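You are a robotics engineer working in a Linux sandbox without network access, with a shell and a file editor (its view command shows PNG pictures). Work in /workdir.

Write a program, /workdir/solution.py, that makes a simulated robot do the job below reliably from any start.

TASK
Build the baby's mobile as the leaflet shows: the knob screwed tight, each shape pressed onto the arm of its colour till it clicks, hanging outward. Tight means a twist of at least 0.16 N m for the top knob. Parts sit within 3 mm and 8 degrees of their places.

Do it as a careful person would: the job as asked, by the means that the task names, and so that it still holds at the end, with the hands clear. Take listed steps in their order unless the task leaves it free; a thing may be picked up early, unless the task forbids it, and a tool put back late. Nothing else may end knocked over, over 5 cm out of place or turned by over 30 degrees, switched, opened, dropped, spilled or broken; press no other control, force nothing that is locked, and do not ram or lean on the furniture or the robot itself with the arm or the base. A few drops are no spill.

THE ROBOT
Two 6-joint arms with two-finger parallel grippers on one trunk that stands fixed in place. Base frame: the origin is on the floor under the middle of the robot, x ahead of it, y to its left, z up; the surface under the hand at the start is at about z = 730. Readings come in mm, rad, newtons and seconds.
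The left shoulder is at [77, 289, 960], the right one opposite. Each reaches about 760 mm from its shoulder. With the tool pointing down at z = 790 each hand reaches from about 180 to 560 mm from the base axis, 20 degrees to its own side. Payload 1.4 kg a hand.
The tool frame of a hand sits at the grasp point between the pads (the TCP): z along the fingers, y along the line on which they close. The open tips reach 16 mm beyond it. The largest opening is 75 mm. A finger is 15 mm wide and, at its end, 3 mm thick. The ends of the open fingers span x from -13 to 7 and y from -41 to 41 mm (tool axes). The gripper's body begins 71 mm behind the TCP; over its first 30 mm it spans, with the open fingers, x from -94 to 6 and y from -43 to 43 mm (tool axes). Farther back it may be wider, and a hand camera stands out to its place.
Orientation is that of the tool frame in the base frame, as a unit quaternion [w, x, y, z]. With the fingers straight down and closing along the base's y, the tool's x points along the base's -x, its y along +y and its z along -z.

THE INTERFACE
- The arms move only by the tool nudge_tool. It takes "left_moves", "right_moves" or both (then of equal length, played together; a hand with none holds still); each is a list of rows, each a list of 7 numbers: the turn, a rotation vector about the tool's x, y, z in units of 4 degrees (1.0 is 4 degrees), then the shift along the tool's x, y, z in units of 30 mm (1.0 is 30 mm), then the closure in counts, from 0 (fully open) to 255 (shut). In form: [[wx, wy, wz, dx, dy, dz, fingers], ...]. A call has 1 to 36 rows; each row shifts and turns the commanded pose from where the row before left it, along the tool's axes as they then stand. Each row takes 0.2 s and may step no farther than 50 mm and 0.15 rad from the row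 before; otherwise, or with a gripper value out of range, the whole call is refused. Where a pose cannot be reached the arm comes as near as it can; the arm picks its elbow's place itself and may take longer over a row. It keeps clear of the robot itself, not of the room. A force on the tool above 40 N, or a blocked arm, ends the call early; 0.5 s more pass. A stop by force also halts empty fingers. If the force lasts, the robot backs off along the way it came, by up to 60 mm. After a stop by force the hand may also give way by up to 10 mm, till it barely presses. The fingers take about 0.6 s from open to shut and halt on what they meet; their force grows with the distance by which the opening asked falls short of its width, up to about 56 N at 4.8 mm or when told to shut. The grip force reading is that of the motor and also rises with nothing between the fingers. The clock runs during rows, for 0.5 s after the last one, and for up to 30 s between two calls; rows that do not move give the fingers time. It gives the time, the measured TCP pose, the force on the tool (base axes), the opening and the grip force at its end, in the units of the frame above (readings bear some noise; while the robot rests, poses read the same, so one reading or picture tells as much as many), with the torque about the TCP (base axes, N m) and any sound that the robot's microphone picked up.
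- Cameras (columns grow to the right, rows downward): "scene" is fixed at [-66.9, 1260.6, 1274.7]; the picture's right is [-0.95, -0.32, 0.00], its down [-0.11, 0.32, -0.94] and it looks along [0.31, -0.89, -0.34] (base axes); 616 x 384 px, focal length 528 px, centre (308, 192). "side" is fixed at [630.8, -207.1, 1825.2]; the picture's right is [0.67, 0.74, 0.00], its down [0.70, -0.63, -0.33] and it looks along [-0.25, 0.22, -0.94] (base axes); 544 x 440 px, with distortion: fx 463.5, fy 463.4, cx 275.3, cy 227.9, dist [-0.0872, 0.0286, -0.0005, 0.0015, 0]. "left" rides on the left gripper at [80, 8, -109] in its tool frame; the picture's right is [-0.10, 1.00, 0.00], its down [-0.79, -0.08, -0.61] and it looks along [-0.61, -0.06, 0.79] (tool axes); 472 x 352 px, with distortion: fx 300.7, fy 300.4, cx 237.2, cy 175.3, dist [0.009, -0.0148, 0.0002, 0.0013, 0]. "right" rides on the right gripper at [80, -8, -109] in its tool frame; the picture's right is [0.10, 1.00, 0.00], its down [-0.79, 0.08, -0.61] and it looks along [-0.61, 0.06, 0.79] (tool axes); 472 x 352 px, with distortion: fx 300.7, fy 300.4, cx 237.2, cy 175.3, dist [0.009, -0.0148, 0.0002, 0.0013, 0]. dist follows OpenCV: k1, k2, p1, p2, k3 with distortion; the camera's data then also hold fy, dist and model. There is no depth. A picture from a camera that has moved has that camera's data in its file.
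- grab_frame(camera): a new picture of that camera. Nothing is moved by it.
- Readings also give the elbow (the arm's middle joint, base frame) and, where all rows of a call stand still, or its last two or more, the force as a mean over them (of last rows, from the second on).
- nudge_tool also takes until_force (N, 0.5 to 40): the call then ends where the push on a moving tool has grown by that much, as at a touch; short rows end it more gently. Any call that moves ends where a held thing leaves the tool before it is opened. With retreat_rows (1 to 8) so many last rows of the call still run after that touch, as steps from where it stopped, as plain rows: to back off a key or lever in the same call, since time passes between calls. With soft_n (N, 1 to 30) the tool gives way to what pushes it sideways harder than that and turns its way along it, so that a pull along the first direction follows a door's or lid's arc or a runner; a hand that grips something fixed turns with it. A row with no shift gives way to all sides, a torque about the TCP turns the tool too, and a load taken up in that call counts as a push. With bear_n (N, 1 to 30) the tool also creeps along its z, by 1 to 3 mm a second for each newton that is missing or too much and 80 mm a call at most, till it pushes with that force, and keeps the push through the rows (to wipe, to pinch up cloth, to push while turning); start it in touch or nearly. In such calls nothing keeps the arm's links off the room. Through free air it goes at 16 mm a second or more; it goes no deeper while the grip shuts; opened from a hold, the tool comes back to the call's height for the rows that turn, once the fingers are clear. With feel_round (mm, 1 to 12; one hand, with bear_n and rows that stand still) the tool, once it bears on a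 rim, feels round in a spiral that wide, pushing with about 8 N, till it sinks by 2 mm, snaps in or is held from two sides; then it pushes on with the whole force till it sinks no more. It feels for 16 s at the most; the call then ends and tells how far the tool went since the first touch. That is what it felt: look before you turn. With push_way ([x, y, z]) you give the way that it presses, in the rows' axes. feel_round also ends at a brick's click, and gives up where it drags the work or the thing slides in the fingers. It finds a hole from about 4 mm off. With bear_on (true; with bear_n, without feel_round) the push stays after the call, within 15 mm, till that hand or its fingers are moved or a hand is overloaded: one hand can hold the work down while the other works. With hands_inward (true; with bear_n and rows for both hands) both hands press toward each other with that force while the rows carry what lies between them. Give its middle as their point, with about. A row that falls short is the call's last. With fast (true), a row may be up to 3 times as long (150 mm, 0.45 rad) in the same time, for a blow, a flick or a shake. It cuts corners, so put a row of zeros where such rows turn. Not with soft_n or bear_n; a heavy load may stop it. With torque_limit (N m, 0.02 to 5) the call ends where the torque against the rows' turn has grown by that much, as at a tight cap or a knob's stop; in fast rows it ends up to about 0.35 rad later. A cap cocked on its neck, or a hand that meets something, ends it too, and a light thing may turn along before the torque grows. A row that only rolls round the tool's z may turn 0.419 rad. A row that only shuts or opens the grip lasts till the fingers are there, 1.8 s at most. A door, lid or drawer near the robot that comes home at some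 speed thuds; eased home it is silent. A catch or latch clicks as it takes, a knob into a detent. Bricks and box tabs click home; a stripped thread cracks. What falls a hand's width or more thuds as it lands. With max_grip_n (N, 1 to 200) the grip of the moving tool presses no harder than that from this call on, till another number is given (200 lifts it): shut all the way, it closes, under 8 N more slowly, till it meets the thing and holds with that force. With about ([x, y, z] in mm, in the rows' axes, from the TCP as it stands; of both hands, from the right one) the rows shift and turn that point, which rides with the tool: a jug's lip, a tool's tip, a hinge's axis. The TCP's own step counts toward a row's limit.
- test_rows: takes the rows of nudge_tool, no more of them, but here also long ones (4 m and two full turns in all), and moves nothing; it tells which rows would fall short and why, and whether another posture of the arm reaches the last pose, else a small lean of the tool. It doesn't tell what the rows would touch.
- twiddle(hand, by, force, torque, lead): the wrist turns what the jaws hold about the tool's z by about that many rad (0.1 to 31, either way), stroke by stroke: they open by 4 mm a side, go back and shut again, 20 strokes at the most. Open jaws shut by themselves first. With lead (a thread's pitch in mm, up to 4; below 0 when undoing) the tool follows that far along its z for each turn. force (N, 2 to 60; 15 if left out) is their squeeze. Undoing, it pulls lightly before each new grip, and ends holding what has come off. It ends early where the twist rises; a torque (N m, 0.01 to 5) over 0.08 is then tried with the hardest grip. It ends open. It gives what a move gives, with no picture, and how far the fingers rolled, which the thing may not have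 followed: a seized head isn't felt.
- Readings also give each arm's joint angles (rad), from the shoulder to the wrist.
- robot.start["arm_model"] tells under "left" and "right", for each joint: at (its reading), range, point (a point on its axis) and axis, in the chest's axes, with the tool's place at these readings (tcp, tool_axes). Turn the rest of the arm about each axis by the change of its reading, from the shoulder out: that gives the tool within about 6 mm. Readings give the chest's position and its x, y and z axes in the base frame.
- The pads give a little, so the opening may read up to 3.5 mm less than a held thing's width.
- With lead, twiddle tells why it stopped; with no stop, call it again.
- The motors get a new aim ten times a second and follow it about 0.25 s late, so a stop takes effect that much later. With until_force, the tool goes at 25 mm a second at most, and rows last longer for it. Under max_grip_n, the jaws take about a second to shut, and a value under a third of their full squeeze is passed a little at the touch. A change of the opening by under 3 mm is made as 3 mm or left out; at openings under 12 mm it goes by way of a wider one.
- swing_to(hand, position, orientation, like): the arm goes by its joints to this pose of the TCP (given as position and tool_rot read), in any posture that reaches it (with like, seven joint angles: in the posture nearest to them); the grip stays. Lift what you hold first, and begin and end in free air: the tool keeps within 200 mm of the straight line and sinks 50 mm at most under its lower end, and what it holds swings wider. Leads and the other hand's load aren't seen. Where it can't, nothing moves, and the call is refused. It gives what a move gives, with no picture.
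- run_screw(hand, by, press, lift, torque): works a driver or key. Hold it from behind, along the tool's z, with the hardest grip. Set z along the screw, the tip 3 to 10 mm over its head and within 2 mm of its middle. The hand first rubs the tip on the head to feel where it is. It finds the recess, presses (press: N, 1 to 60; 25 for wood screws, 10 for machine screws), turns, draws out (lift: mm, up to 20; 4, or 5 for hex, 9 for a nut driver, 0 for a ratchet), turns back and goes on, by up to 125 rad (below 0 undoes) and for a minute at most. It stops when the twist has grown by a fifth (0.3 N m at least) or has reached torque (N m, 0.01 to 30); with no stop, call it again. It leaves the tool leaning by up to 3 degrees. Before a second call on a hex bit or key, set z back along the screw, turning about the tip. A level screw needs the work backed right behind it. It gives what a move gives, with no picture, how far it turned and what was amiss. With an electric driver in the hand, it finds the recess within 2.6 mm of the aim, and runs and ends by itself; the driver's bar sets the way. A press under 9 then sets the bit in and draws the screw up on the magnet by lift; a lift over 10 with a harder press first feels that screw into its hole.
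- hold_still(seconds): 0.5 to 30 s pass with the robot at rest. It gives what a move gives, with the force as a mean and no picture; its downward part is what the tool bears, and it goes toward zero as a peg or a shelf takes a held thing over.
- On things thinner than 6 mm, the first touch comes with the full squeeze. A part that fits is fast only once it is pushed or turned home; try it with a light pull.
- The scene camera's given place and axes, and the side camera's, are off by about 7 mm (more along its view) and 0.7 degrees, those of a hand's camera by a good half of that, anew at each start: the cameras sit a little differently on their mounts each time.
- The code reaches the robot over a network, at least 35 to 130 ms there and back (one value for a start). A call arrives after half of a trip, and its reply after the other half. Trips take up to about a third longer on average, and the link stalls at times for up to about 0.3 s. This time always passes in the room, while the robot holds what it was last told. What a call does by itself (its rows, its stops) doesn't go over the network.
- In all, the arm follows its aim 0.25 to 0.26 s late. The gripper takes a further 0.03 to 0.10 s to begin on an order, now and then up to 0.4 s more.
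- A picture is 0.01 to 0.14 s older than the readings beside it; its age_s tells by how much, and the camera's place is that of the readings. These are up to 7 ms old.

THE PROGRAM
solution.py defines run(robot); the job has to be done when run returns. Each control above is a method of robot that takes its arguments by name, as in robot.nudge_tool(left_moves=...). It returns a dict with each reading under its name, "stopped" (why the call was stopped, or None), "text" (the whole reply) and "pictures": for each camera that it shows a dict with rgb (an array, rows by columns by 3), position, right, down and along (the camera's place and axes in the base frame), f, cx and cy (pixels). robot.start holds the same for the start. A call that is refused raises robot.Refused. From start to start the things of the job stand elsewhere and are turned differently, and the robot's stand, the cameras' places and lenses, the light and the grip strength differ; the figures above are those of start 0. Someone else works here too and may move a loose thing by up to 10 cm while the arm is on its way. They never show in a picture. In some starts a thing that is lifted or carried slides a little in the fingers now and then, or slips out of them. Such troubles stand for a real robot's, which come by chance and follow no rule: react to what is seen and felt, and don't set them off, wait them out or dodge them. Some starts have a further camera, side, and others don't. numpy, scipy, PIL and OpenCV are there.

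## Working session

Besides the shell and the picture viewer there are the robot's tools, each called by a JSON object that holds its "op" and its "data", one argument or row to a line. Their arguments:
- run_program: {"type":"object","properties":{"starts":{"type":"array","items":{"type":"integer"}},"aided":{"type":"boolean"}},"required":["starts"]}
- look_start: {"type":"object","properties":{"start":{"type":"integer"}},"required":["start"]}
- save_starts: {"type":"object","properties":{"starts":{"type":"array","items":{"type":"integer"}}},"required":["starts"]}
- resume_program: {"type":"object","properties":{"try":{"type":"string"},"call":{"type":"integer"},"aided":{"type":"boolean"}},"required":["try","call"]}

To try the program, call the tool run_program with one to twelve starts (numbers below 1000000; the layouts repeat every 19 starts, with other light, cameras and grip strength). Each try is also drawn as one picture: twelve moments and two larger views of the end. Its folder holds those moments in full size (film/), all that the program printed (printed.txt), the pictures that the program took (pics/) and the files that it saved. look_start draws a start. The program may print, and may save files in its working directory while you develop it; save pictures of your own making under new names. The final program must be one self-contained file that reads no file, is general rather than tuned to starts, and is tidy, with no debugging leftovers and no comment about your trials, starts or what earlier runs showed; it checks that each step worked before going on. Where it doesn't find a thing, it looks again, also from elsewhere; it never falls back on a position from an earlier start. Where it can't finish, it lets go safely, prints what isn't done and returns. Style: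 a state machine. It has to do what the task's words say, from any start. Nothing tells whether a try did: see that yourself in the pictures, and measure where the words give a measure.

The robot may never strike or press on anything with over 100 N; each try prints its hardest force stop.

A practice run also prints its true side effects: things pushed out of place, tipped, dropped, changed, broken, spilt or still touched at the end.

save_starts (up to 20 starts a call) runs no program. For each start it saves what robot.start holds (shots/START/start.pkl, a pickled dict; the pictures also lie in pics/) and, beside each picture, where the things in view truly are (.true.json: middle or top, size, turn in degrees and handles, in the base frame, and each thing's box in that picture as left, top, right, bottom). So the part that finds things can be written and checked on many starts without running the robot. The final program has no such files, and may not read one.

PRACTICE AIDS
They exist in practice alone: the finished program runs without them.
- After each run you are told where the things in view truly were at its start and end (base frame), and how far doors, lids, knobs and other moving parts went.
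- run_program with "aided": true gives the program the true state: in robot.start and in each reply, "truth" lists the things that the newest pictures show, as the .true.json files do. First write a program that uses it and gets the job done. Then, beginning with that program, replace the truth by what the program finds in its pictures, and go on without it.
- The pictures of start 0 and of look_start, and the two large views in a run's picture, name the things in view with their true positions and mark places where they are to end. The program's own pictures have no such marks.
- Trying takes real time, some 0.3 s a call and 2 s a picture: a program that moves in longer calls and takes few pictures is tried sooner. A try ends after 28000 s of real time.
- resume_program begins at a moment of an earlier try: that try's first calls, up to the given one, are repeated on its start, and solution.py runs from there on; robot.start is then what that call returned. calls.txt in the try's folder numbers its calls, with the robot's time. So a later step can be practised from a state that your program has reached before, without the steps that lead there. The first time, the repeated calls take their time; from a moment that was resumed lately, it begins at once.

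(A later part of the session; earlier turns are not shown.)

```bash
cd /workdir; grep -h -i "heard" runs/0[123]*/log.txt | cut -c1-200 | head -5; python3 - <<'EOF'
p='src/e_vis.py';s=open(p).read()
a=s.index('    def find_leaflet(self):');b=s.index('    def note_clutter')
s=s[:a]+'''    def whiteness(self, points):
        """For points of the room: 1 where the picture is white, -1 where it has another colour, 0 where it can't tell."""
        pixels = self.picture.pixels(carried(self.view, points))
        columns, rows = np.moveaxis(np.clip(pixels, 0, self.picture.size - 1).astype(int), -1, 0)
        told = self.picture.shows(pixels) & ~self.fingers[rows, columns]
        return told * np.where(self.picture.labels[rows, columns] == COLOURS.index("white"), 1, -1)

'''+s[b:]
s=s.replace('''            if 60 < radius < 190 and x > 300 and self.world.ground(centre) == TABLE_Z:
                self.world.clutter.append((centre, 115.0))
''','''            known = any(norm(centre - other) < 60 for other in self.world.clutter)
            if 60 < radius < 190 and x > 300 and self.world.ground(centre) == TABLE_Z and not known:
                self.world.clutter.append(centre)
''')
s=s.replace('''        self.matches, self.missed = {}, {}
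        self.fingers =''','''        self.matches, self.missed, self.view = {}, {}, inverse(world.pose(self.camera))
        self.fingers =''')
s=s.replace('''        for name in PARTS:
            if name not in self.world:
                self.find(name)
''','''        self.view = inverse(self.world.pose(self.camera))
        for name in PARTS:
            if name not in self.world:
                self.find(name)
''')
s=s.replace('''        for patch, _, area in self.patches(model.main_colour, name):
            guesses = self.guesses(name, patch) if least < area < most else []
''','''        for patch, middle, area in self.patches(model.main_colour, name):
            if 0.3 * least < area < most and name not in self.world:
                self.world.hints[name].append(middle)
            guesses = self.guesses(name, patch) if least < area < most else []
''')
open(p,'w').write(s)
p='src/d_est.py';s=open(p).read()
s=s.replace('''        self.clutter, self.best_view, self.balance = [], {}, dict.fromkeys(SIDES, np.ones(3, np.float32))
''','''        self.clutter, self.best_view, self.balance = [], {}, dict.fromkeys(SIDES, np.ones(3, np.float32))
        self.hints = {name: [] for name in PARTS}  # where a part that isn't known may be
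''')
s=s.replace('''        self.parent[name], self.best_view[name] = parent, 0
''','''        self.parent[name], self.best_view[name], self.hints[name] = parent, 0, []
''')
s=s.replace('''            self.forget(child)
        self.parent.pop(name, None)
''','''            self.forget(child)
        if name in self:
            self.hints[name] = [np.append(self.pose(name)[:2, 3], BOARD_Z)] * 3
            del self.parent[name]
''')
open(p,'w').write(s)
p='src/f_plan.py';s=open(p).read()
s=s.replace("[(centre[None], np.array([radius])) for centre, radius in world.clutter]","[(centre[None], np.array([HEAP_RADIUS])) for centre in world.clutter]")
s=s.replace("FAR = 60.0\n","FAR, HEAP_RADIUS = 60.0, 110.0\n")
open(p,'w').write(s)
p='src/h_look.py';s=open(p).read()
s=s.rstrip('\n')+'''


def find_leaflet(world, sights):
    """Puts the leaflet where the pictures are white on it and not white round it."""
    def sheet(ys, zs):
        return carried(LEAFLET_LEAN, np.array([(0, y, z) for y in ys for z in zs], float))

    inside = sheet((-203, -190, -100, 0, 100, 190, 203), (6, 30, 90, 160))
    outside = np.concatenate([sheet((-230, -217, 217, 230), (6, 30, 90, 160)), sheet(range(-200, 201, 100), (-8, -20))])
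    best, scatter = np.array([680.0, 0, 0]), np.array([70, 150, 8 * DEGREE])
    for _ in range(6):
        tries = best + scatter * RANDOM.standard_normal((700, 3))
        poses = np.array([frame((x, y, TABLE_Z), UP * yaw) for x, y, yaw in tries])
        on, off = (points @ poses[:, :3, :3].transpose(0, 2, 1) + poses[:, None, :3, 3] for points in (inside, outside))
        score = sum(sight.whiteness(on).sum(1) - (sight.whiteness(off) > 0).sum(1) for sight in sights)
        best, scatter = tries[np.argsort(score)[-4:]].mean(0), scatter / 2
    if score.max() > 25:
        world.add("leaflet", None, frame((*best[:2], TABLE_Z), UP * best[2]), spread(3, 0.5, 0.5, 1))
'''
open(p,'w').write(s)
p='src/c_mesh.py';s=open(p).read()
s=s.replace('put(spin(LEFT, 27), box(0, 2','put(LEAFLET_LEAN, box(0, 2').replace('POST_HEIGHT = 85.0\n','POST_HEIGHT, LEAFLET_LEAN = 85.0, spin(LEFT, 27)\n')
open(p,'w').write(s)
p='dev/replay.py';s=open(p).read()
s=s.replace("        if 'leaflet' not in w: s.find_leaflet()\n","        SS.append(s)\n").replace("    def take(s):","    SS=[]\n    def take(s):")
s=s.replace("    for side in SIDES: w.read(side,PARKED","    find_leaflet(w,SS)\n    for side in SIDES: w.read(side,PARKED")
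s=s.replace("'clutter',len(w.clutter)","'clutter',[c[:2].round().tolist() for c in w.clutter],[(t['centre'],t['size']) for k,t in T.items() if k not in TRUE.values()],{n:np.round(h)[:,:2].tolist() for n,h in w.hints.items() if h and n not in w}")
open(p,'w').write(s)
EOF
sed -i 's/for c,r in w.clutter: cv2.circle(im,tuple(px(c).tolist()),int(r\*s)/for c in w.clutter: cv2.circle(im,tuple(px(c).tolist()),int(110*s)/' dev/map.py
time dev/two.sh dev/replay.py $(cat dev/surveys.txt) | sed 's/\.0//g' | cut -c1-420
```

```text
[511 747s]    nudge_tool heard: snap
Traceback (most recent call last):
  File "/tmp/t_replay.py_6373.py", line 2179, in <module>
    print(r,'missing',[n for n in MODELS if n not in w],'off',bad,'clutter',[c[:2].round().tolist() for c in w.clutter],[(t['centre'],t['size']) for k,t in T.items() if k not in TRUE.values()],{n:np.round(h)[:,:2].tolist() for n,h in w.hints.items() if h and n not in w},flush=True)
                                                                                                                                      ~^^^^^^^^
KeyError: 'size'
Traceback (most recent call last):
  File "/tmp/t_replay.py_6374.py", line 2179, in <module>
    print(r,'missing',[n for n in MODELS if n not in w],'off',bad,'clutter',[c[:2].round().tolist() for c in w.clutter],[(t['centre'],t['size']) for k,t in T.items() if k not in TRUE.values()],{n:np.round(h)[:,:2].tolist() for n,h in w.hints.items() if h and n not in w},flush=True)
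                                                                                                                                      ~^^^^^^^^
KeyError: 'size'
real	0m11.570s
user	0m20.325s
sys	0m0.765s
```

```bash
cd /workdir; sed -i "s/\[(t\['centre'\],t\['size'\]) for k,t in T.items() if k not in TRUE.values()\]/[(k[:9],t['centre'],t['size']) for k,t in T.items() if k not in TRUE.values() and 'size' in t]/" dev/replay.py
time dev/two.sh dev/replay.py $(cat dev/surveys.txt) | sed 's/\.0//g; s/, /,/g' | cut -c1-420
```

```text
008_start0 missing [] off ['leaflet [-19   3  -1]','pink/teal arm [ 3  0 -8]'] clutter [[542,662]] [] {}
008_start3 missing ['moon'] off ['leaflet [-17   8  -1]'] clutter [[577,740]] [] {'moon': [[562,-179],[611,-164],[603,-163],[566,-164],[620,-172],[611,-173]]}
008_start7 missing ['sun'] off ['leaflet [-17   1  -1]'] clutter [[552,630]] [] {'sun': [[401,-274],[438,-322],[499,-615],[397,-283],[444,-318],[154,596],[168,49],[571,-669],[577,-712],[586,-739],[784,-696],[158,-539],[171,-515],[400,-270],[439,-313],[397,-268]]}
031_start1 missing [] off ['leaflet [-21  -4  -1]'] clutter [[568,628]] [] {}
031_start10 missing [] off ['leaflet [-12   1  -1]'] clutter [[569,593]] [] {}
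031_start2 missing [] off ['leaflet [-24  -1  -1]'] clutter [[538,546]] [] {}
031_start4 missing [] off ['leaflet [-20  -6  -1]'] clutter [[567,632]] [] {}
031_start5 missing [] off ['leaflet [-20  -6  -1]'] clutter [[534,628]] [] {}
031_start6 missing ['heart'] off ['leaflet [-9  7 -1]'] clutter [[519,477],[664,736],[448,692]] [] {'heart': [[321,-564],[302,64],[709,-226],[704,-223],[296,-568],[312,-619]]}
031_start8 missing ['sun'] off ['leaflet [-16  -3  -1]'] clutter [[535,456],[658,710],[480,700],[731,683],[323,698]] [] {'sun': [[577,563],[651,701],[726,751],[302,-333],[486,684],[496,735],[567,550],[585,721],[590,740],[760,691],[791,736],[309,687],[345,741],[768,-184],[577,-772],[395,-781],[304,-317]]}
031_start9 missing ['sun'] off ['leaflet [-15   2  -1]'] clutter [[537,528],[477,514]] [] {'sun': [[378,282],[547,606],[269,-284],[486,745],[517,604],[508,790],[578,747],[599,790],[798,739],[371,278],[365,754],[682,-228],[672,-226],[796,-716],[374,-790],[267,-281]]}
032_start30 missing [] off ['leaflet [-18   2  -1]','disc [5 0 0]','orange/purple arm [ 3  0 -6]','sun [ 365 -385   11]'] clutter [[553,647]] [] {}
032_start31 missing [] off ['leaflet [-21   1  -1]'] clutter [[515,471],[452,488]] [] {}
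032_start32 missing [] off ['leaflet [-14  -2  -1]'] clutter [[505,619]] [] {}
032_start33 missing ['heart'] off ['leaflet [-16  -4  -1]'] clutter [[533,628]] [] {'heart': [[289,-305],[714,-20],[702,212],[270,-356],[292,-307],[277,-306]]}
032_start34 missing ['pink/teal arm'] off ['leaflet [-19   6  -1]'] clutter [[565,639],[582,726]] [] {'pink/teal arm': [[355,520],[323,-141],[301,-133],[339,496],[344,497]]}
032_start35 missing ['moon','heart'] off ['leaflet [-23   2  -1]','yellow/blue arm [ 3 -2 -7]'] clutter [[488,538],[509,469],[445,484]] [] {'moon': [[482,-345],[485,-347],[494,-410],[493,-410],[492,-384]],'heart': [[293,160],[252,-256],[239,-282],[246,-243]]}
032_start36 missing [] off ['leaflet [-26  -1  -1]'] clutter [[566,642]] [] {}
032_start37 missing [] off ['leaflet [-18   1  -1]'] clutter [[628,690],[566,646]] [] {}
real	1m26.461s
user	2m42.602s
sys	0m0.837s
```

```bash
cd /workdir; cat > /tmp/q.py <<'EOF'
for L,n in ((0,'pink/teal arm'),(11,'sun'),(11,'orange/purple arm'),(16,'yellow/blue arm')):
    w,T=loads(open(f'dev/worlds/{L}.pkl','rb').read())
    print(L,n,{k:v for k,v in T[TRUE[n]].items() if k!='box'},middle_of(w,n),w.pose(n)[2,:3])
print([ (k,t) for k,t in T.items() if k not in TRUE.values()][:3])
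EOF
dev/r.sh /tmp/q.py | cut -c1-400; dev/r.sh dev/map.py map 0 11 16 6
```

```text
0 pink/teal arm {'name': 'pink and teal arm', 'centre': [354.0, 442.0, 748.0], 'size': [230.0, 37.0, 19.0], 'yaw': 92.0, 'tilt': 0, 'foot_top_z': [739.0, 758.0]} [353.74 447.29 740.25] [ 0.   0.1 -1. ]
11 sun {'name': 'orange hanging sun', 'centre': [280.0, -277.0, 745.0], 'size': [32.0, 51.0, 94.0], 'yaw': -120.0, 'tilt': 73, 'foot_top_z': [716.0, 773.0]} [ 657.44 -661.71  755.56] [ 0.09  0.96 -0.26]
11 orange/purple arm {'name': 'orange and purple arm', 'centre': [400.0, 345.0, 748.0], 'size': [230.0, 37.0, 19.0], 'yaw': 90.0, 'tilt': 0, 'foot_top_z': [739.0, 758.0]} [413.51 345.26 741.64] [ 0.01  0.33 -0.94]
16 yellow/blue arm {'name': 'yellow and blue arm', 'centre': [504.0, 327.0, 748.0], 'size': [230.0, 37.0, 19.0], 'yaw': 30.0, 'tilt': 0, 'foot_top_z': [739.0, 758.0]} [505.39 322.91 740.8 ] [ 0.02 -0.01  1.  ]
[('toddler t-shirt', {'name': 'toddler t-shirt', 'centre': [508.0, 538.0, 765.0], 'corners': [[581.0, 462.0, 742.0], [599.0, 585.0, 732.0], [467.0, 642.0, 738.0], [426.0, 484.0, 737.0]], 'top_z': 850.0, 'own_corners': [[415.0, 514.0, 734.0], [508.0, 508.0, 731.0], [584.0, 473.0, 733.0], [476.0, 633.0, 731.0]], 'lies_open': 0.22, 'neck': [599.0, 579.0, 739.0]})]
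```

View /workdir/v/a.png

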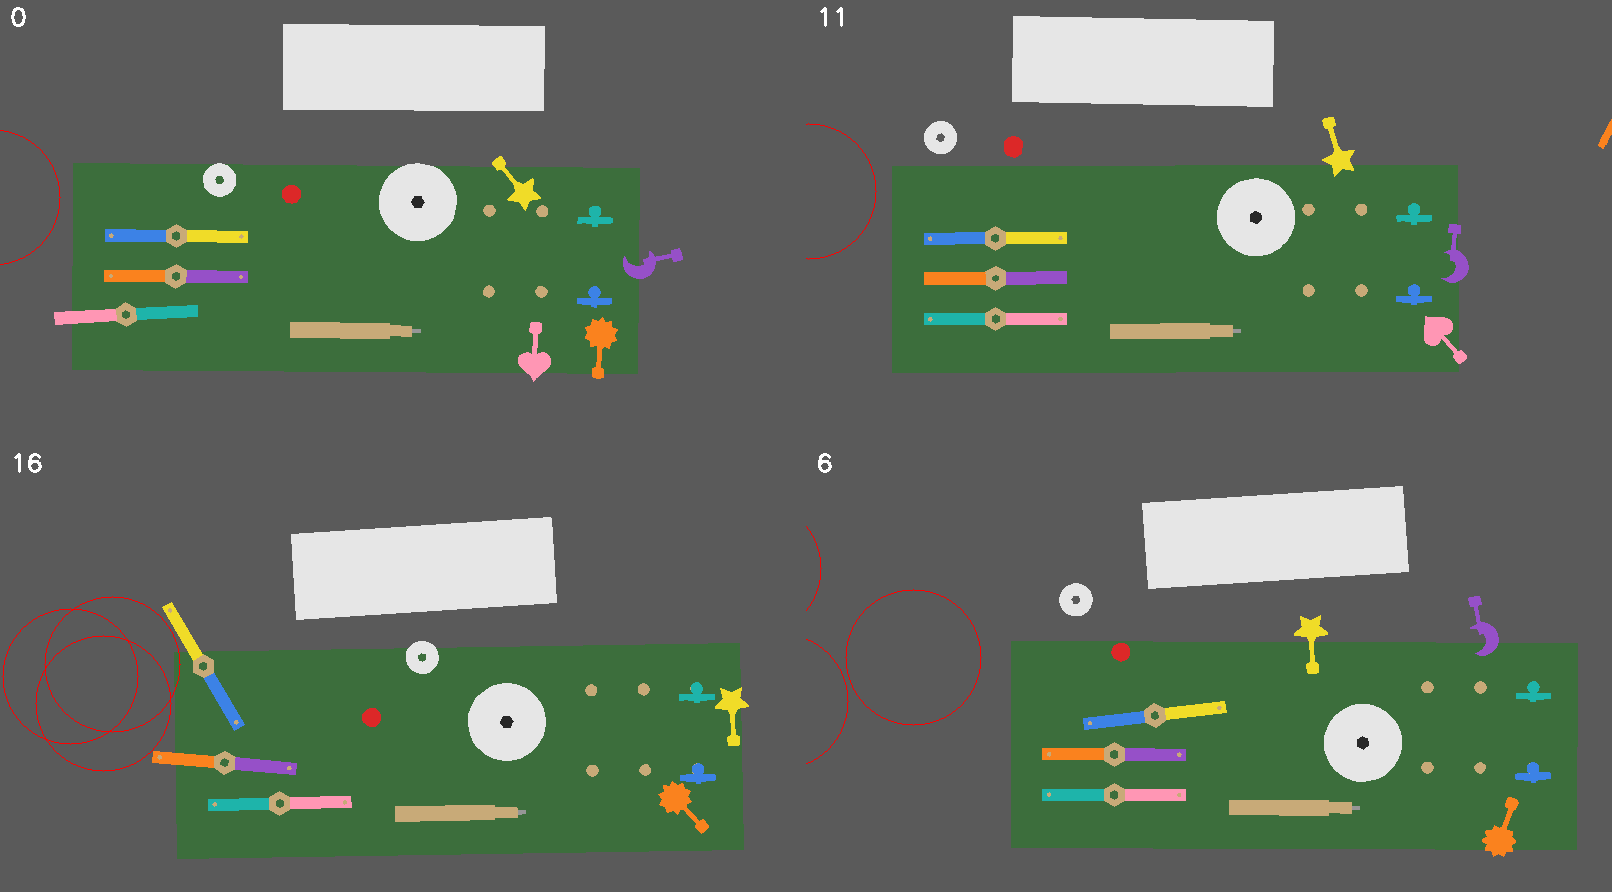

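```bash
cd /workdir; cat > dev/t12.py <<'EOF'
# trace one thing through a survey replay
r,name=sys.argv[1:3]
P=list(pics_of(r).values());w=World();ims=[]
for e in P[:2]:
    s=sight_of(e,w);s.calibrate_mount();s.calibrate_colours()
S=[sight_of(e,w) for e in P[2:4]]
for s in S: s.calibrate_mount()
find_board(w,S)
for e in P[2:]:
    s=sight_of(e,w);s.study()
    if name in s.matches or name in s.missed:
        print(e[0],e[1],'M' if name in s.matches else 'miss',mstr(s.matches.get(name) or s.missed[name]),(middle_of(w,name),w.pose(name)[2,:3]) if name in w else '')
        if name in w:
            u=np.clip(s.picture.pixels(carried(s.world.relative(s.camera,name),MODELS[name].middle)),70,(402,212)).round();ims.append(overlay(s,2.6,[name],(*(u-70),*(u+70))))
mont(ims[:4],'v/%s.png'%sys.argv[3],4)
EOF
dev/r.sh dev/t12.py 032_start30 sun a; dev/r.sh dev/t12.py 032_start30 "orange/purple arm" b;  dev/r.sh dev/t12.py 032_start32 knob c; python3 -c "
import cv2,numpy as np
I=[cv2.imread(f'v/{x}.png') for x in 'abc'];W=max(i.shape[1] for i in I);cv2.imwrite('v/a.png',np.vstack([np.pad(i,((0,0),(0,W-i.shape[1]),(0,0))) for i in I]))"
cat > /tmp/q.py <<'EOF'
for L in range(19):
    w,T=loads(open(f'dev/worlds/{L}.pkl','rb').read())
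    print(L,[(n[:4],T[TRUE[n]]['tilt'],round(np.degrees(np.arccos(w.pose(n)[2,2])))) for n in PARTS[:7] if n in w and abs(T[TRUE[n]]['tilt']-np.degrees(np.arccos(w.pose(n)[2,2])))>4 or T[TRUE[n]]['tilt'] not in (0,90)],end=' ')
EOF
dev/r.sh /tmp/q.py
```

```text
12 left M s0.85 f1.00 c0.87 x4 L149 sh0.74 (array([ 290.34, -275.71,  745.47]), array([0.95, 0.03, 0.3 ]))
31 right M s0.98 f1.00 c0.90 x4 L342 sh0.86 (array([ 287.05, -276.93,  744.24]), array([0.95, 0.01, 0.3 ]))
9 left M s0.93 f0.96 c1.00 x3 L463 sh1.00 (array([412.31, 342.93, 748.37]), array([-0.01,  0.5 , -0.87]))
18 left M s0.89 f0.98 c0.98 x5 L597 sh0.98 (array([409.32, 346.87, 747.96]), array([ 0.02,  0.49, -0.87]))
20 left M s0.80 f0.97 c0.99 x23 L471 sh0.68 (array([408.08, 346.24, 748.71]), array([-0.  , -0.01,  1.  ]))
23 right M s0.86 f0.88 c0.94 x0 L261 sh1.00 (array([406.09, 346.01, 748.83]), array([ 0.  , -0.01,  1.  ]))
9 left M s1.00 f1.00 c1.00 x1 L59 sh1.00 (array([574.45, 375.97, 746.22]), array([-0.76,  0.31,  0.58]))
14 left M s0.80 f0.91 c1.00 x1 L113 sh1.00 (array([573.86, 373.2 , 744.32]), array([-0.92, -0.38, -0.01]))
16 left M s0.90 f0.89 c1.00 x1 L88 sh1.00 (array([574.2 , 373.94, 744.06]), array([-0.92, -0.38, -0.01]))
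0 [('pink', 0, 174)] 1 [] 2 [('knob', 0, 89)] 3 [] 4 [] 5 [] 6 [] 7 [] 8 [('oran', 0, 6)] 9 [] 10 [] 11 [('oran', 0, 161), ('knob', 0, 55)] 12 [] 13 [] 14 [] 15 [] 16 [] 17 [] 18 [] 
```

```bash
cd /workdir; ls -t dev | head -30 | tr '\n' ' '; echo; cat dev/e4.py dev/e5.py dev/k5.py; ./lg 030 . 200 | tail -32
```

```text
t12.py replay.py map.py g4.py p5.py p6.py p3.py p4.py p2.py plib.py p1.py worlds two.sh dbg.py c3.py c2.py colours.pkl surveys.txt c1.py m1.py x1.py xlib.py t11.py wrap.py t10.py t9.py t3.py t8.py t7.py t6.py 
def run(robot):
    L=Arm(robot,'left'); R=Arm(robot,'right'); L.v=R.v=False
    def tag(t): LOG[-1][4]['tag']=t
    R.goj([200,-480,1000],DOWN)
    L.goj([350,80,950],Rz(-30)@DOWN)
    q=ik('left',L.p,L.R)
    for k in range(6):
        L.send([fk('left',q+np.array([0,0,1.5e-3,0,0,0])*k)]); tag('s3')
        for j in range(3): L.send([],still=1); tag('s3')
    q=ik('left',L.p,L.R)
    for k in range(10):
        L.send([fk('left',q+np.array([0,0,0,0,0,1e-3])*k)]); tag('s6')
    L.goj([400,0,850],Rz(-30)@DOWN); L.go(L.p,g=255,still=4)
    L.go([400,-10,775]); tag('press')
    for z in list(range(770,700,-5))+list(range(710,775,10)):
        o=L.go([400,-10,z],still=2); tag('press')
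    for f in (3,6,10):
        o=L.go([400,-10,730],until_force=f,step=3); tag('uf'); L.p,L.R=L.pose()
        L.go([400,-10,780]); tag('uf')
    L.go([400,-10,760])
    for f in (3,8,15):
        o=L.send([],still=15,bear_n=f); tag('bear'); print(o['text'].split('chest axes')[0][-200:]); 
        o=L.send([],still=2); tag('bear')
    L.go(L.p+[0,0,40]);tag('bear')
    dump()
def look(A,eye,target,rolls=range(0,360,15)):
    best=None
    for r in rolls:
        t,C=camT(A.side);a=unit(np.array(target,float)-eye);ray=C@unit([0,-.22,1])
        R=Rot.align_vectors([a],[ray])[0].as_matrix();R=rv(a*np.radians(r))@R;p=eye-R@t
        m=margin(ik(A.side,p,R))
        if p[2]>830 and (best is None or m>best[0]): best=(m,p,R)
    return best
def run(robot):
    L=Arm(robot,'left'); R=Arm(robot,'right'); L.v=R.v=False
    T=truth(robot.start)
    def tag(t): LOG[-1][4]['tag']=t; LOG[-1][4]['both']=LOG[-2][4]
    L.goj([300,300,1000],DOWN);R.goj([300,-300,1000],DOWN)
    for A in (L,R):
        A.goj([330,330*SG[A.side],1100],Ry(-140)@DOWN) 
        for g in (0,60,120,180,220,255,0):
            A.g=g;A.send([],still=5);A.pic();tag('own')
        for yaw,pos in ((180,[330,200,1000]),(180,[330,100,1000]),(130,[330,150,1000]),(-130,[330,300,1000])):
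            A.goj([300,300*SG[A.side],1000],DOWN)
            pos=np.array(pos)*[1,SG[A.side],1]
            if A.goj(pos,Rz(yaw*SG[A.side]*.5)@Ry(-10)@DOWN): A.pic();tag('stand')
        A.goj([300,300*SG[A.side],1000],DOWN)
    for g in (0,255):
      for B in (DOWN,Rz(90)@DOWN,Rz(-90)@DOWN,Rz(45)@DOWN,Rz(180)@DOWN,Rz(90)@Ry(-80)@DOWN,Ry(-80)@DOWN):
        R.g=g;c=np.array([340,-110,990.]);p=c-B@[-30,0,-50]
        if margin(ik('right',p,B))<0: print('no',B);continue
        R.goj(p,B,still=3)
        for eye in ([340,170,990],[300,130,1130]) if g==0 else ([340,170,990],):
            b=look(L,np.array(eye,float),c);L.goj(b[1],b[2],still=1);L.pic();tag('grip')
        L.goj([300,300,1000],DOWN)
    dump()
exec(open('dev/km3.py').read().split("if __name__")[0])
np.set_printoptions(precision=3)
Z=[]
for k in D:
    x=fit(k,['off','g','base'])[0];Z.append(np.r_[x[6:9],np.degrees(x[9:12]),np.degrees(x[22:])])
np.set_printoptions(precision=2);print(np.array(Z))
for run in ('004_start13','004_start3','004_start18'):
  L=pickle.load(open(f'runs/{run}/log.pkl','rb'))
  for side in SG:
    R=[];last=None
    for e in L:
        if e[0]=='go' and e[1]==side:
            qc=ik(side,e[2],e[3]);q=ik(side,np.array(e[4][side+'_position']),q2R(e[4][side+'_tool_rot']))
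            if last is not None: R.append((qc-q,grav(side,q),np.sign(qc-last),q))
            last=qc
    E,Gv,S,Q=(np.array(a) for a in zip(*R));o=[]
    for j in range(6):
        A=np.c_[np.ones(len(E)),Gv[:,j],S[:,j]];c=np.linalg.lstsq(A,E[:,j]*1e3,rcond=None)[0];o.append('%5.1f %5.1f %4.1f (%3.1f)'%(*c,np.std(A@c-E[:,j]*1e3)))
    print(' | '.join(o))
print(Gv.mean(0),Gv.std(0))
[528 760s] up [ 5.71 5.14 -6.41 1.18 -1.56 -0.4 ] [-0.13 -1.61 1.68] ('cloud', [412.0, -46.0, 896.0], 124.0, 3, [856.0, 936.0]) ([343.0, 40.0, 928.0], 129.0, 3, [912.0, 945.0])
[531 762s] up [ 3.87 4.96 -3.16 1.03 -1. -0.33] [-3.98 -2.66 -3.84] ('cloud', [411.0, -45.0, 899.0], 124.0, 2, [860.0, 939.0]) ([342.0, 42.0, 929.0], 129.0, 2, [915.0, 942.0])
[534 764s] up [ 3.06 5.11 -1.26 1.03 -1.01 -0.33] [-4.29 -3.14 -4.01] ('cloud', [411.0, -44.0, 901.0], 124.0, 2, [862.0, 941.0]) ([342.0, 43.0, 930.0], 129.0, 2, [917.0, 943.0])
[536 766s] open ('cloud', [411.0, -44.0, 900.0], 124.0, 2, [860.0, 940.0]) ([342.0, 43.0, 929.0], 129.0, 2, [916.0, 941.0]) ('mast', [341.0, 44.0, 856.0], -49.0, 2, [751.0, 962.0])
[539 767s] [ 0.36 -0.32 0.44 2.21 0.08 -4.3 ] [ -0.4 -0.45 11.97 0.49 -1.09 157.33] ('cloud', [411.0, -44.0, 900.0], 124.0, 2, [860.0, 940.0]) ([342.0, 43.0, 929.0], 129.0, 2, [916.0, 941.0])
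[551 794s] turn 6 [-4.02 4.48 1.97] [-0.13, -0.18, 0.4] [ 2. 7. 2. -11. 7. -39.] [('knob', [342.0, 43.0, 961.0], -41.0), ('mast', [341.0, 45.0, 856.0], -54.0), ('foot', [339.0, 46.0, 760.0], 
[554 798s] turn 12 [ 1.94 1.36 10.03] [-0.28, -0.06, 0.52] [ 6. 8. 14. -14. 6. -50.] [('knob', [347.0, 42.0, 961.0], -63.0), ('mast', [347.0, 43.0, 856.0], -68.0), ('foot', [348.0, 44.0, 760.0]
[557 802s] turn 20 [-0.78 4.86 12.48] [-0.32, 0.01, 0.59] [ 6. 15. 13. -28. 1. -60.] [('knob', [347.0, 43.0, 961.0], -77.0), ('mast', [348.0, 43.0, 856.0], -70.0), ('foot', [348.0, 44.0, 760.0],
[560 806s] turn 28 [ 0.56 3.47 19.51] [-0.23, 0.14, 0.55] [ 3. 24. 14. -42. -10. -49.] [('knob', [346.0, 43.0, 961.0], -77.0), ('mast', [347.0, 43.0, 856.0], -69.0), ('foot', [348.0, 44.0, 760.0],
[560 806s] foot [-9 2 0]; mast [-7 1 0]; disc [-6 0 1]; knob [-4 -1 0]; yellow/blue arm [-4 0 0]; pink/teal arm [-4 0 1]; orange/purple arm [-4 0 0]; cloud [29 19 -4]; fish [-3 0 0]; mo
```

```bash
cd /workdir; ls runs/030_start0 runs/029_start0; for r in 026 029; do f=$(ls runs/${r}_start0/*.py 2>/dev/null | head -1); [ -n "$f" ] && sed -n '/^def experiment/,$p' $f | cut -c1-220; done; ./lg 029 . 150 | tail -30
```

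```text
runs/029_start0:
calls.pkl
calls.txt
cks.pkl
film
film.png
log.txt
pics
pics.pkl
printed.txt
solution.py

runs/030_start0:
calls.pkl
calls.txt
cks.pkl
film
film.png
log.txt
pics
pics.pkl
printed.txt
solution.py
def experiment(j):
    h=j.hand;w=j.world;o=h.other
    p=w.pose('knob')[:3,3];o.travel(o.vantage(p,(300,400),unit([-0.3,-1,0.3]),40,(),('knob','mast',*ARMS)));o.look()
    j.observe=lambda *a:o.look()
    h.line(j.tool_over_seat(9),4)
    for k in range(6):
        j.seat_pose=j.seat_pose@spin(UP,30);h.line(j.tool_over_seat(9),12)
    j.align(7)
    for k in range(6):
        h.creep(w.joints_for(h.side,j.tool_over_seat(j.misfit()[2]-2))-h.joints);log('down',j.misfit(),h.force)
        if h.force[2]>4 and j.misfit()[2]<2: break
    log(h.pose[:3,3],h.joints,tr('knob','mast'))
    del j.observe
    rel=w.relative('mast',h.side);log('rel',rel)
    up=rel[2,3];j.rel0=rel.copy()
    w.add('knob','mast',shift(z=205.3),spread(0.5,1,2,1))
    def tool(a,z): return w.pose('mast')@shift(z=z-j.rel0[2,3])@spin(UP,-a)@j.rel0
    A=np.arange(0,200,7.5)
    for k in range(6):
        r=sweep(h,[tool(a,up-1.5) for a in A])
        z=w.relative('mast',h.side)[:3,3]
        w.loosen('knob',spread(0.2,2,0.5,1));w.loosen('mast',WOBBLE);o.look()
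        log('stroke',k,z,h.joints,h.force,r['left_wrist_torque'],h.opening,'lag',1000*(arm_joints(h.side,h.command)-h.joints),tr('knob','mast'),w.value['knob'][:3,3])
        up=z[2]
        h.open(50)
        sweep(h,[tool(a,up) for a in A[::-3]]+[tool(0,up)],fast=True)
        h.look();h.settle(tool(0,up),within=0.8,degrees=2,tries=2)
        log('back',w.relative('mast',h.side)[:3,3],tr('knob','mast'))
        h.grip(25)
    j.up=up
def experiment(j):
    h=j.hand;w=j.world;o=h.other
    for k in range(14):
        z=j.misfit()[2]
        if h.force[2]<4: h.creep(w.joints_for(h.side,j.tool_over_seat(z-1.5))-h.joints)
        else: h.glide(h.pushing(j.tool_over_seat(z),-(h.force[2]+2.5)*UP,j.mouth()),2)
        r=h.play([],rest=2)
        o.sight();log('down',j.misfit(),h.force,full('cloud'),full('yellow/blue arm')[1:],full('foot')[1:],[(k,v) for k,v in r.items() if 'ound' in k])
        if h.force[2]>24 or DEV.truth[TRUE['foot']]['tilt']>3: break
[486 728s] down [ 0.59 -0.1 3.64 -0.07 0.11 -0.18] [4.14 2.63 1.58] ('cloud', [403.0, -45.0, 906.0], 125.0, 2, [866.0, 946.0]) ([340.0, 46.0, 928.0
[489 730s] down [-1.35 0.14 3.22 0.04 0.06 0.38] [-1.06 -1.11 -0.88] ('cloud', [404.0, -45.0, 906.0], 125.0, 2, [866.0, 946.0]) ([339.0, 46.0, 92
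[492 732s] down [-0.42 0.13 2.42 -0.04 -0.01 -0.19] [2.65 1.3 1.17] ('cloud', [403.0, -45.0, 906.0], 125.0, 2, [865.0, 946.0]) ([339.0, 46.0, 928.0
[495 734s] down [ 0.96 0.84 1.02 0.14 -0.09 -0.06] [5.08 2.96 3.2 ] ('cloud', [405.0, -46.0, 904.0], 125.0, 2, [864.0, 944.0]) ([340.0, 45.0, 928.0
[498 736s] down [ 1.3 1.66 0.01 0.52 -0.37 0.19] [1.98 0.72 2.43] ('cloud', [407.0, -46.0, 903.0], 125.0, 2, [863.0, 943.0]) ([341.0, 44.0, 928.0
[501 739s] down [ 1.38 1.66 -1.47 0.46 -0.36 -0.06] [-3.41 -4.5 1.94] ('cloud', [407.0, -46.0, 902.0], 125.0, 2, [863.0, 942.0]) ([341.0, 43.0, 92
[504 741s] down [ 1.58 0.76 -1.76 0.32 -0.37 -0.26] [ 4.14 -0.39 7.54] ('cloud', [407.0, -47.0, 902.0], 125.0, 2, [862.0, 942.0]) ([340.0, 43.0, 92
[507 744s] down [ 4.75 3.06 -4.21 0.49 -1.03 -0.43] [-0.34 -1.94 6.3 ] ('cloud', [410.0, -49.0, 900.0], 125.0, 2, [860.0, 940.0]) ([341.0, 40.0, 92
[510 746s] down [ 5.09 3.86 -4.81 0.53 -1.14 -0.44] [ 1.06 -1.56 8.13] ('cloud', [412.0, -49.0, 900.0], 125.0, 2, [860.0, 940.0]) ([342.0, 39.0, 92
[511 747s] nudge_tool heard: snap
[513 748s] down [ 6.12 4.33 -7. 0.95 -1.24 -0.42] [ 1.57 -1.02 7.75] ('cloud', [412.0, -47.0, 897.0], 124.0, 2, [857.0, 937.0]) ([343.0, 40.0, 92
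[516 750s] down [ 6.62 4.54 -8.21 0.98 -1.34 -0.43] [ 3.89 -0.82 11.23] ('cloud', [413.0, -47.0, 896.0], 124.0, 3, [856.0, 935.0]) ([343.0, 39.0, 92
[519 752s] down [ 7.53 4.56 -10.07 0.82 -1.53 -0.35] [-1.36 -4.36 11.5 ] ('cloud', [413.0, -47.0, 895.0], 124.0, 4, [855.0, 935.0]) ([344.0, 38
[522 754s] down [ 7.92 4.72 -10.98 0.95 -1.48 -0.27] [ 3.07 -2.45 15.81] ('cloud', [413.0, -48.0, 894.0], 124.0, 4, [854.0, 934.0]) ([344.0, 38
[525 757s] down [ 9.02 4.45 -13.52 1.31 -1.85 -0.34] [ 3.72 -2.72 20.6 ] ('cloud', [414.0, -48.0, 892.0], 124.0, 5, [852.0, 933.0]) ([345.0, 37
[525 757s] foot [1 0 0]; mast [-3 5 0]; disc [-5 8 0]; knob [-7 12 0]; yellow/blue arm [-5 10 0]; pink/teal arm [-6 11 0]; orange/purple arm [-
```

```bash
cd /workdir; cp -r src /tmp/src_old2; python3 - <<'EOF'
def edit(p,*pairs):
    s=open(p).read()
    for a,b in pairs:
        assert s.count(a)==1,(p,a,s.count(a))
        s=s.replace(a,b)
    open(p,'w').write(s)
edit('src/a_head.py',('from collections import namedtuple\n','from collections import Counter, namedtuple\nfrom enum import Enum, auto\n'))
edit('src/d_est.py',
("        self.hints = {name: [] for name in PARTS}  # where a part that isn't known may be\n",
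 "        self.hints = {name: [] for name in PARTS}  # where a part that isn't known may be\n        self.sure = set()  # the parts that have had a close look since they were last moved\n"),
("        self.reset(name, pose, cov)\n\n    def forget","        self.sure.discard(name)\n        self.reset(name, pose, cov)\n\n    def forget"),
("            del self.parent[name]\n","            self.sure.discard(name)\n            del self.parent[name]\n"),
("        self.parent[name], self.value[name] = parent, pose\n","        self.parent[name], self.value[name] = parent, pose\n        self.sure.discard(name)\n"),
("    def root(self, name):",'''    def loose(self, name):
        """Whether a part is known to lie or hang about by itself."""
        return name in PARTS and name in self and self.parent[name] is None and not self.children(name)

    def built_in(self, name):
        return name in self and self.parent[name] in MODELS

    def middle(self, name):
        return carried(self.pose(name), MODELS[name].middle)

    def root(self, name):'''))
edit('src/e_vis.py',
('''    def find(self, name, to_beat=0.0):
        """Seeks a loose part anywhere in the picture, and enters it in the world if it is there."""
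''','''    def find(self, name, to_beat=0.0):
        """Seeks a loose part anywhere in the picture, and enters it in the world if it is there.

        That it lies in an odd way, or far off the board, is believed only from close by.
        """
'''),
('''            guesses = self.guesses(name, patch) if least < area < most else []
''','''            close = norm(carried(view, middle)) < CLOSE
            guesses = self.guesses(name, patch) if least < area < most and (close or off_edge(self.world, middle) > -140) else []
            guesses = [guess for guess in guesses if close or not guess[1]]
'''),
("                    if merit(match) - 0.1 * odd > to_beat:\n                        to_beat, best = merit(match) - 0.1 * odd, (pose, match)",
 "                    if merit(match) - ODDNESS * odd > to_beat:\n                        to_beat, best = merit(match) - ODDNESS * odd, (pose, match)"),
("SWELL = 0.3  # pixels\n","SWELL = 0.3  # pixels\nCLOSE, ODDNESS = 400.0, 0.3\n"),
("        loose = name in PARTS and world.parent[name] is None and not world.children(name)\n        if convincing","        loose = world.loose(name)\n        if convincing"),
('''            loose = name in PARTS and self.world.parent[name] is None and not self.world.children(name)
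            if loose and match.filled''','''            if self.world.loose(name) and match.filled'''),
('''    def study(self, skip=()):
        """Follows all known things, the surest first, and seeks the parts that aren't known."""
        for name in sorted(self.world.things(), key=lambda n: (n != "board", np.trace(self.world.doubt(self.camera, n)))):
            if name not in skip:
                self.follow(name)
''','''    def review(self):
        """Becomes sure of the loose parts that show well from close by, once no other way of lying fits them better."""
        for name in [name for name in self.matches if self.world.loose(name) and name not in self.world.sure]:
            if norm(carried(self.view, self.world.middle(name))) < CLOSE and self.matches[name].share > 0.7:
                self.find(name, merit(self.matches[name]) + 0.08 - ODDNESS * lies_oddly(name, self.world.pose(name)))
                if self.matches[name].support > 0.72:
                    self.world.sure.add(name)

    def find_yaw(self):
        """Seeks the mobile all round its axis by the colours of its arms. Gives how far it has turned clockwise."""
        world, turns = self.world, np.arange(0, 360, 2)
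        points = np.concatenate([carried(world.relative("foot", arm), MODELS[arm].cloud[:150]) for arm in ARMS])
        colours = np.concatenate([MODELS[arm].colours[MODELS[arm].cloud_faces[:150]] for arm in ARMS])
        foot, bars = world.relative(self.camera, "foot"), colours != COLOURS.index("wood")
        pixels = np.array([self.picture.pixels(carried(foot @ spin(UP, -turn), points[bars])) for turn in turns])
        score = np.sum(self.picture.share_of(colours[bars], pixels, 3) * self.picture.shows(pixels), 1)
        if score.max() < 8:
            return None
        turn = 0 if score[0] > 0.93 * score.max() else turns[score.argmax()]
        world.value["foot"] = world.value["foot"] @ spin(UP, -turn)
        world.loosen("foot", spread(5, 0, 0, 3) if turn else spread(0.5, 0, 0, 1))
        return turn

    def study(self):
        """Follows all known things, the surest first, and seeks the parts that aren't known."""
        for name in sorted(self.world.things(), key=lambda n: (n != "board", np.trace(self.world.doubt(self.camera, n)))):
            self.follow(name)
'''),
("        for rank, rest in enumerate(model.rests()):","        for rest in model.rests():"),
('''            tries.append((rest[2, 0] ** 2 < 0.7 if name in SHAPES else rank > 0,
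                          [frame(middle) @ spin(UP, yaw) @ lying for yaw in yaws]))''',
'''            tries.append((lies_oddly(name, rest), [frame(middle) @ spin(UP, yaw) @ lying for yaw in yaws]))'''),
("def rest_doubt(",'''def lies_oddly(name, pose):
    """Whether a loose part is turned otherwise than it would be laid out."""
    if name in SHAPES:
        return pose[2, 0] ** 2 < 0.7 and pose[2, 2] < 0.9
    return {"mast": abs(pose[2, 2]) > 0.3, "disc": abs(pose[2, 2]) < 0.9}.get(name, pose[2, 2] < 0.9)


def rest_doubt('''),
('''        self.world.loosen(key, cov)
        self.take(name, match)''','''        self.world.loosen(key, cov)
        self.world.sure.discard(key)
        self.take(name, match)'''))
edit('src/f_plan.py',
('''def link_balls(points''','''GRIPPER_BALLS = np.array([(0, 18, 8, 22), (0, -18, 8, 22), (-15, 0, -35, 40), (-44, 0, -85, 62), (-44, 0, -165, 52),
                          (66, 0, -114, 34)], float)


def link_balls(points'''),
('''class Obstacles:''','''def arms_gap(world, joints):
    """Roughly how far the two arms are apart, each at the readings given for its side."""
    balls = []
    for side, sign in SIDES.items():
        points, axes, tool = world.chain(side, joints[side])
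        links = np.column_stack(link_balls(points, axes, sign))
        balls.append(np.vstack([links, np.column_stack([carried(tool, GRIPPER_BALLS[:, :3]), GRIPPER_BALLS[:, 3]])]))
    return (norm(balls[0][:, None, :3] - balls[1][:, :3], axis=2) - balls[0][:, 3:] - balls[1][:, 3]).min()


class Obstacles:'''),
('''    def roomy(self, tools, opening):''','''    def roomy(self, tools):'''),
('''        balls = np.array([(0, opening / 2, 8, 22), (0, -opening / 2, 8, 22), (-15, 0, -35, 40), (-44, 0, -85, 62),
                          (-44, 0, -165, 52), (66, 0, -114, 34)])
        centres = (balls[:, :3] @''','''        centres = (GRIPPER_BALLS[:, :3] @'''),
("reshape(-1, len(balls)) > balls[:, 3]).all(1)","reshape(-1, len(GRIPPER_BALLS)) > GRIPPER_BALLS[:, 3]).all(1)"),
('''            ways = np.stack([tools, shift(z=place.rise + 5) @ tools, tools @ shift(z=-BACK_OFF)])
            cost[np.isfinite(cost)] += posture_cost(self.world.rough_joints(side, ways)).max(0)
''','''            ways = [tools, shift(z=place.rise + 5) @ tools, tools @ shift(z=-BACK_OFF)]
            if self.name == "knob" and place.seat:
                ways += [turned(tools, spin(UP, -degrees), place.pose[:3, 3]) for degrees in (45, 90)]
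            cost[np.isfinite(cost)] += posture_cost(self.world.rough_joints(side, np.stack(ways))).max(0)
'''),
('''            gaps = self.obstacles[side].gaps(self.world.rough_joints(side, each), opening, each) - GRASP_GAPS
''','''            gaps = self.obstacles[side].gaps(self.world.rough_joints(side, each), opening, each) - self.margins
'''),
("        self.grasps, self.sides = grasps_of(name), list(SIDES)\n","        self.grasps, self.sides, self.margins = grasps_of(name), list(SIDES), GRASP_GAPS\n"),
("            self.start, self.sides = None, [held_by.side]\n","            self.start, self.sides, self.margins = None, [held_by.side], GRASP_GAPS - 1.5\n"),
("        rests = resting_places(self.world, self.name, site)\n        if self.start is None or not goals:\n            return self.detour(rests, [])\n",
'''        rests = resting_places(self.world, self.name, site, MODELS[self.name].rests())
        if self.start is None:
            return self.detour(rests, []) or self.detour(resting_places(self.world, self.name, site, [self.as_held()]), [])
'''),
("        if self.name == \"foot\" or (direct","        if (goals and self.name == \"foot\") or (direct"),
("    def plan(self, goals, site):",'''    def as_held(self):
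        """The pose in which a held part, turned as it is, has come down to the plane z = 0, or its fingers have."""
        pose, corners = self.world.pose(self.name), gripper_corners(self.grasps.widths[0] + 2 * FINGER_PLAY)
        points = np.concatenate([MODELS[self.name].verts, carried(self.grasps.tools[0], corners)])
        return shift(z=1 - carried(pose, points)[:, 2].min()) @ pose

    def plan(self, goals, site):'''),
("def resting_places(world, name, site, count=260):","def resting_places(world, name, site, rests, count=200):"),
("    for rest in model.rests():\n        centre = carried(rest, model.mass_centre)\n        change = 0.6 * (rest[2, :3] @ world.pose(name)[2, :3] < 0.9 and name != \"mast\")\n        for yaw in range(0, 360, 20) if centre[2] < 25 else ():",
 "    for rest in [rest for rest in rests if not lies_oddly(name, rest)] or rests:\n        centre = carried(rest, model.mass_centre)\n        change = 0.6 * (rest[2, :3] @ world.pose(name)[2, :3] < 0.9 and name != \"mast\")\n        for yaw in range(0, 360, 20) if centre[2] < 25 or len(rests) == 1 else ():"),
)
open('src/f_plan.py','a').write('''

def stroke_from(world, side, axis, tool):
    """The tool's poses as it turns clockwise about a frame's z, for as long as the arm can follow."""
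    tools = axis @ np.array([spin(UP, -STROKE_STEP * k) for k in range(round(210 / STROKE_STEP))]) @ inverse(axis) @ tool
    joints = world.rough_joints(side, np.stack([tools, tools @ shift(z=-BACK_OFF / 2)]))
    smooth = np.abs(np.diff(joints[0], axis=0, prepend=joints[0, :1])).max(1) < 0.35
    return tools[np.cumprod((leeway(joints).min(0) > 0.09) & smooth) > 0]


def plan_stroke(world):
    """The hand, and its grasp in the knob's frame, that allow the longest stroke."""
    knob, options = world.pose("knob"), []
    for side in SIDES:
        for lean in (0, 10, 20, 30):
            for azimuth in range(0, 360, 10):
                grasp = shift(z=12) @ spin(UP, azimuth) @ spin(LEFT, 180 - lean) @ shift(z=-8)
                options.append((len(stroke_from(world, side, knob, knob @ grasp)) - lean / 12, side, grasp))
    return max(options, key=lambda option: option[0])[1:]
''')
edit('src/f_plan.py',("DETOUR_COST = 1.5\n","DETOUR_COST = 1.5\nSTROKE_STEP = 7.5  # degrees\n"))
edit('src/g_move.py',
("        self.robot, self.world = robot, World()\n","        self.robot, self.world, self.sounds = robot, World(), []\n"),
("        self.reply = reply\n","        self.reply = reply\n        self.sounds += [str(reply[\"heard\"])] if reply.get(\"heard\") else []\n"),
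("cell.read_pose(side), 0, np.zeros(6), DROOP\n","cell.read_pose(side), 0, np.zeros(6), DROOP\n        self.astray = False\n"),
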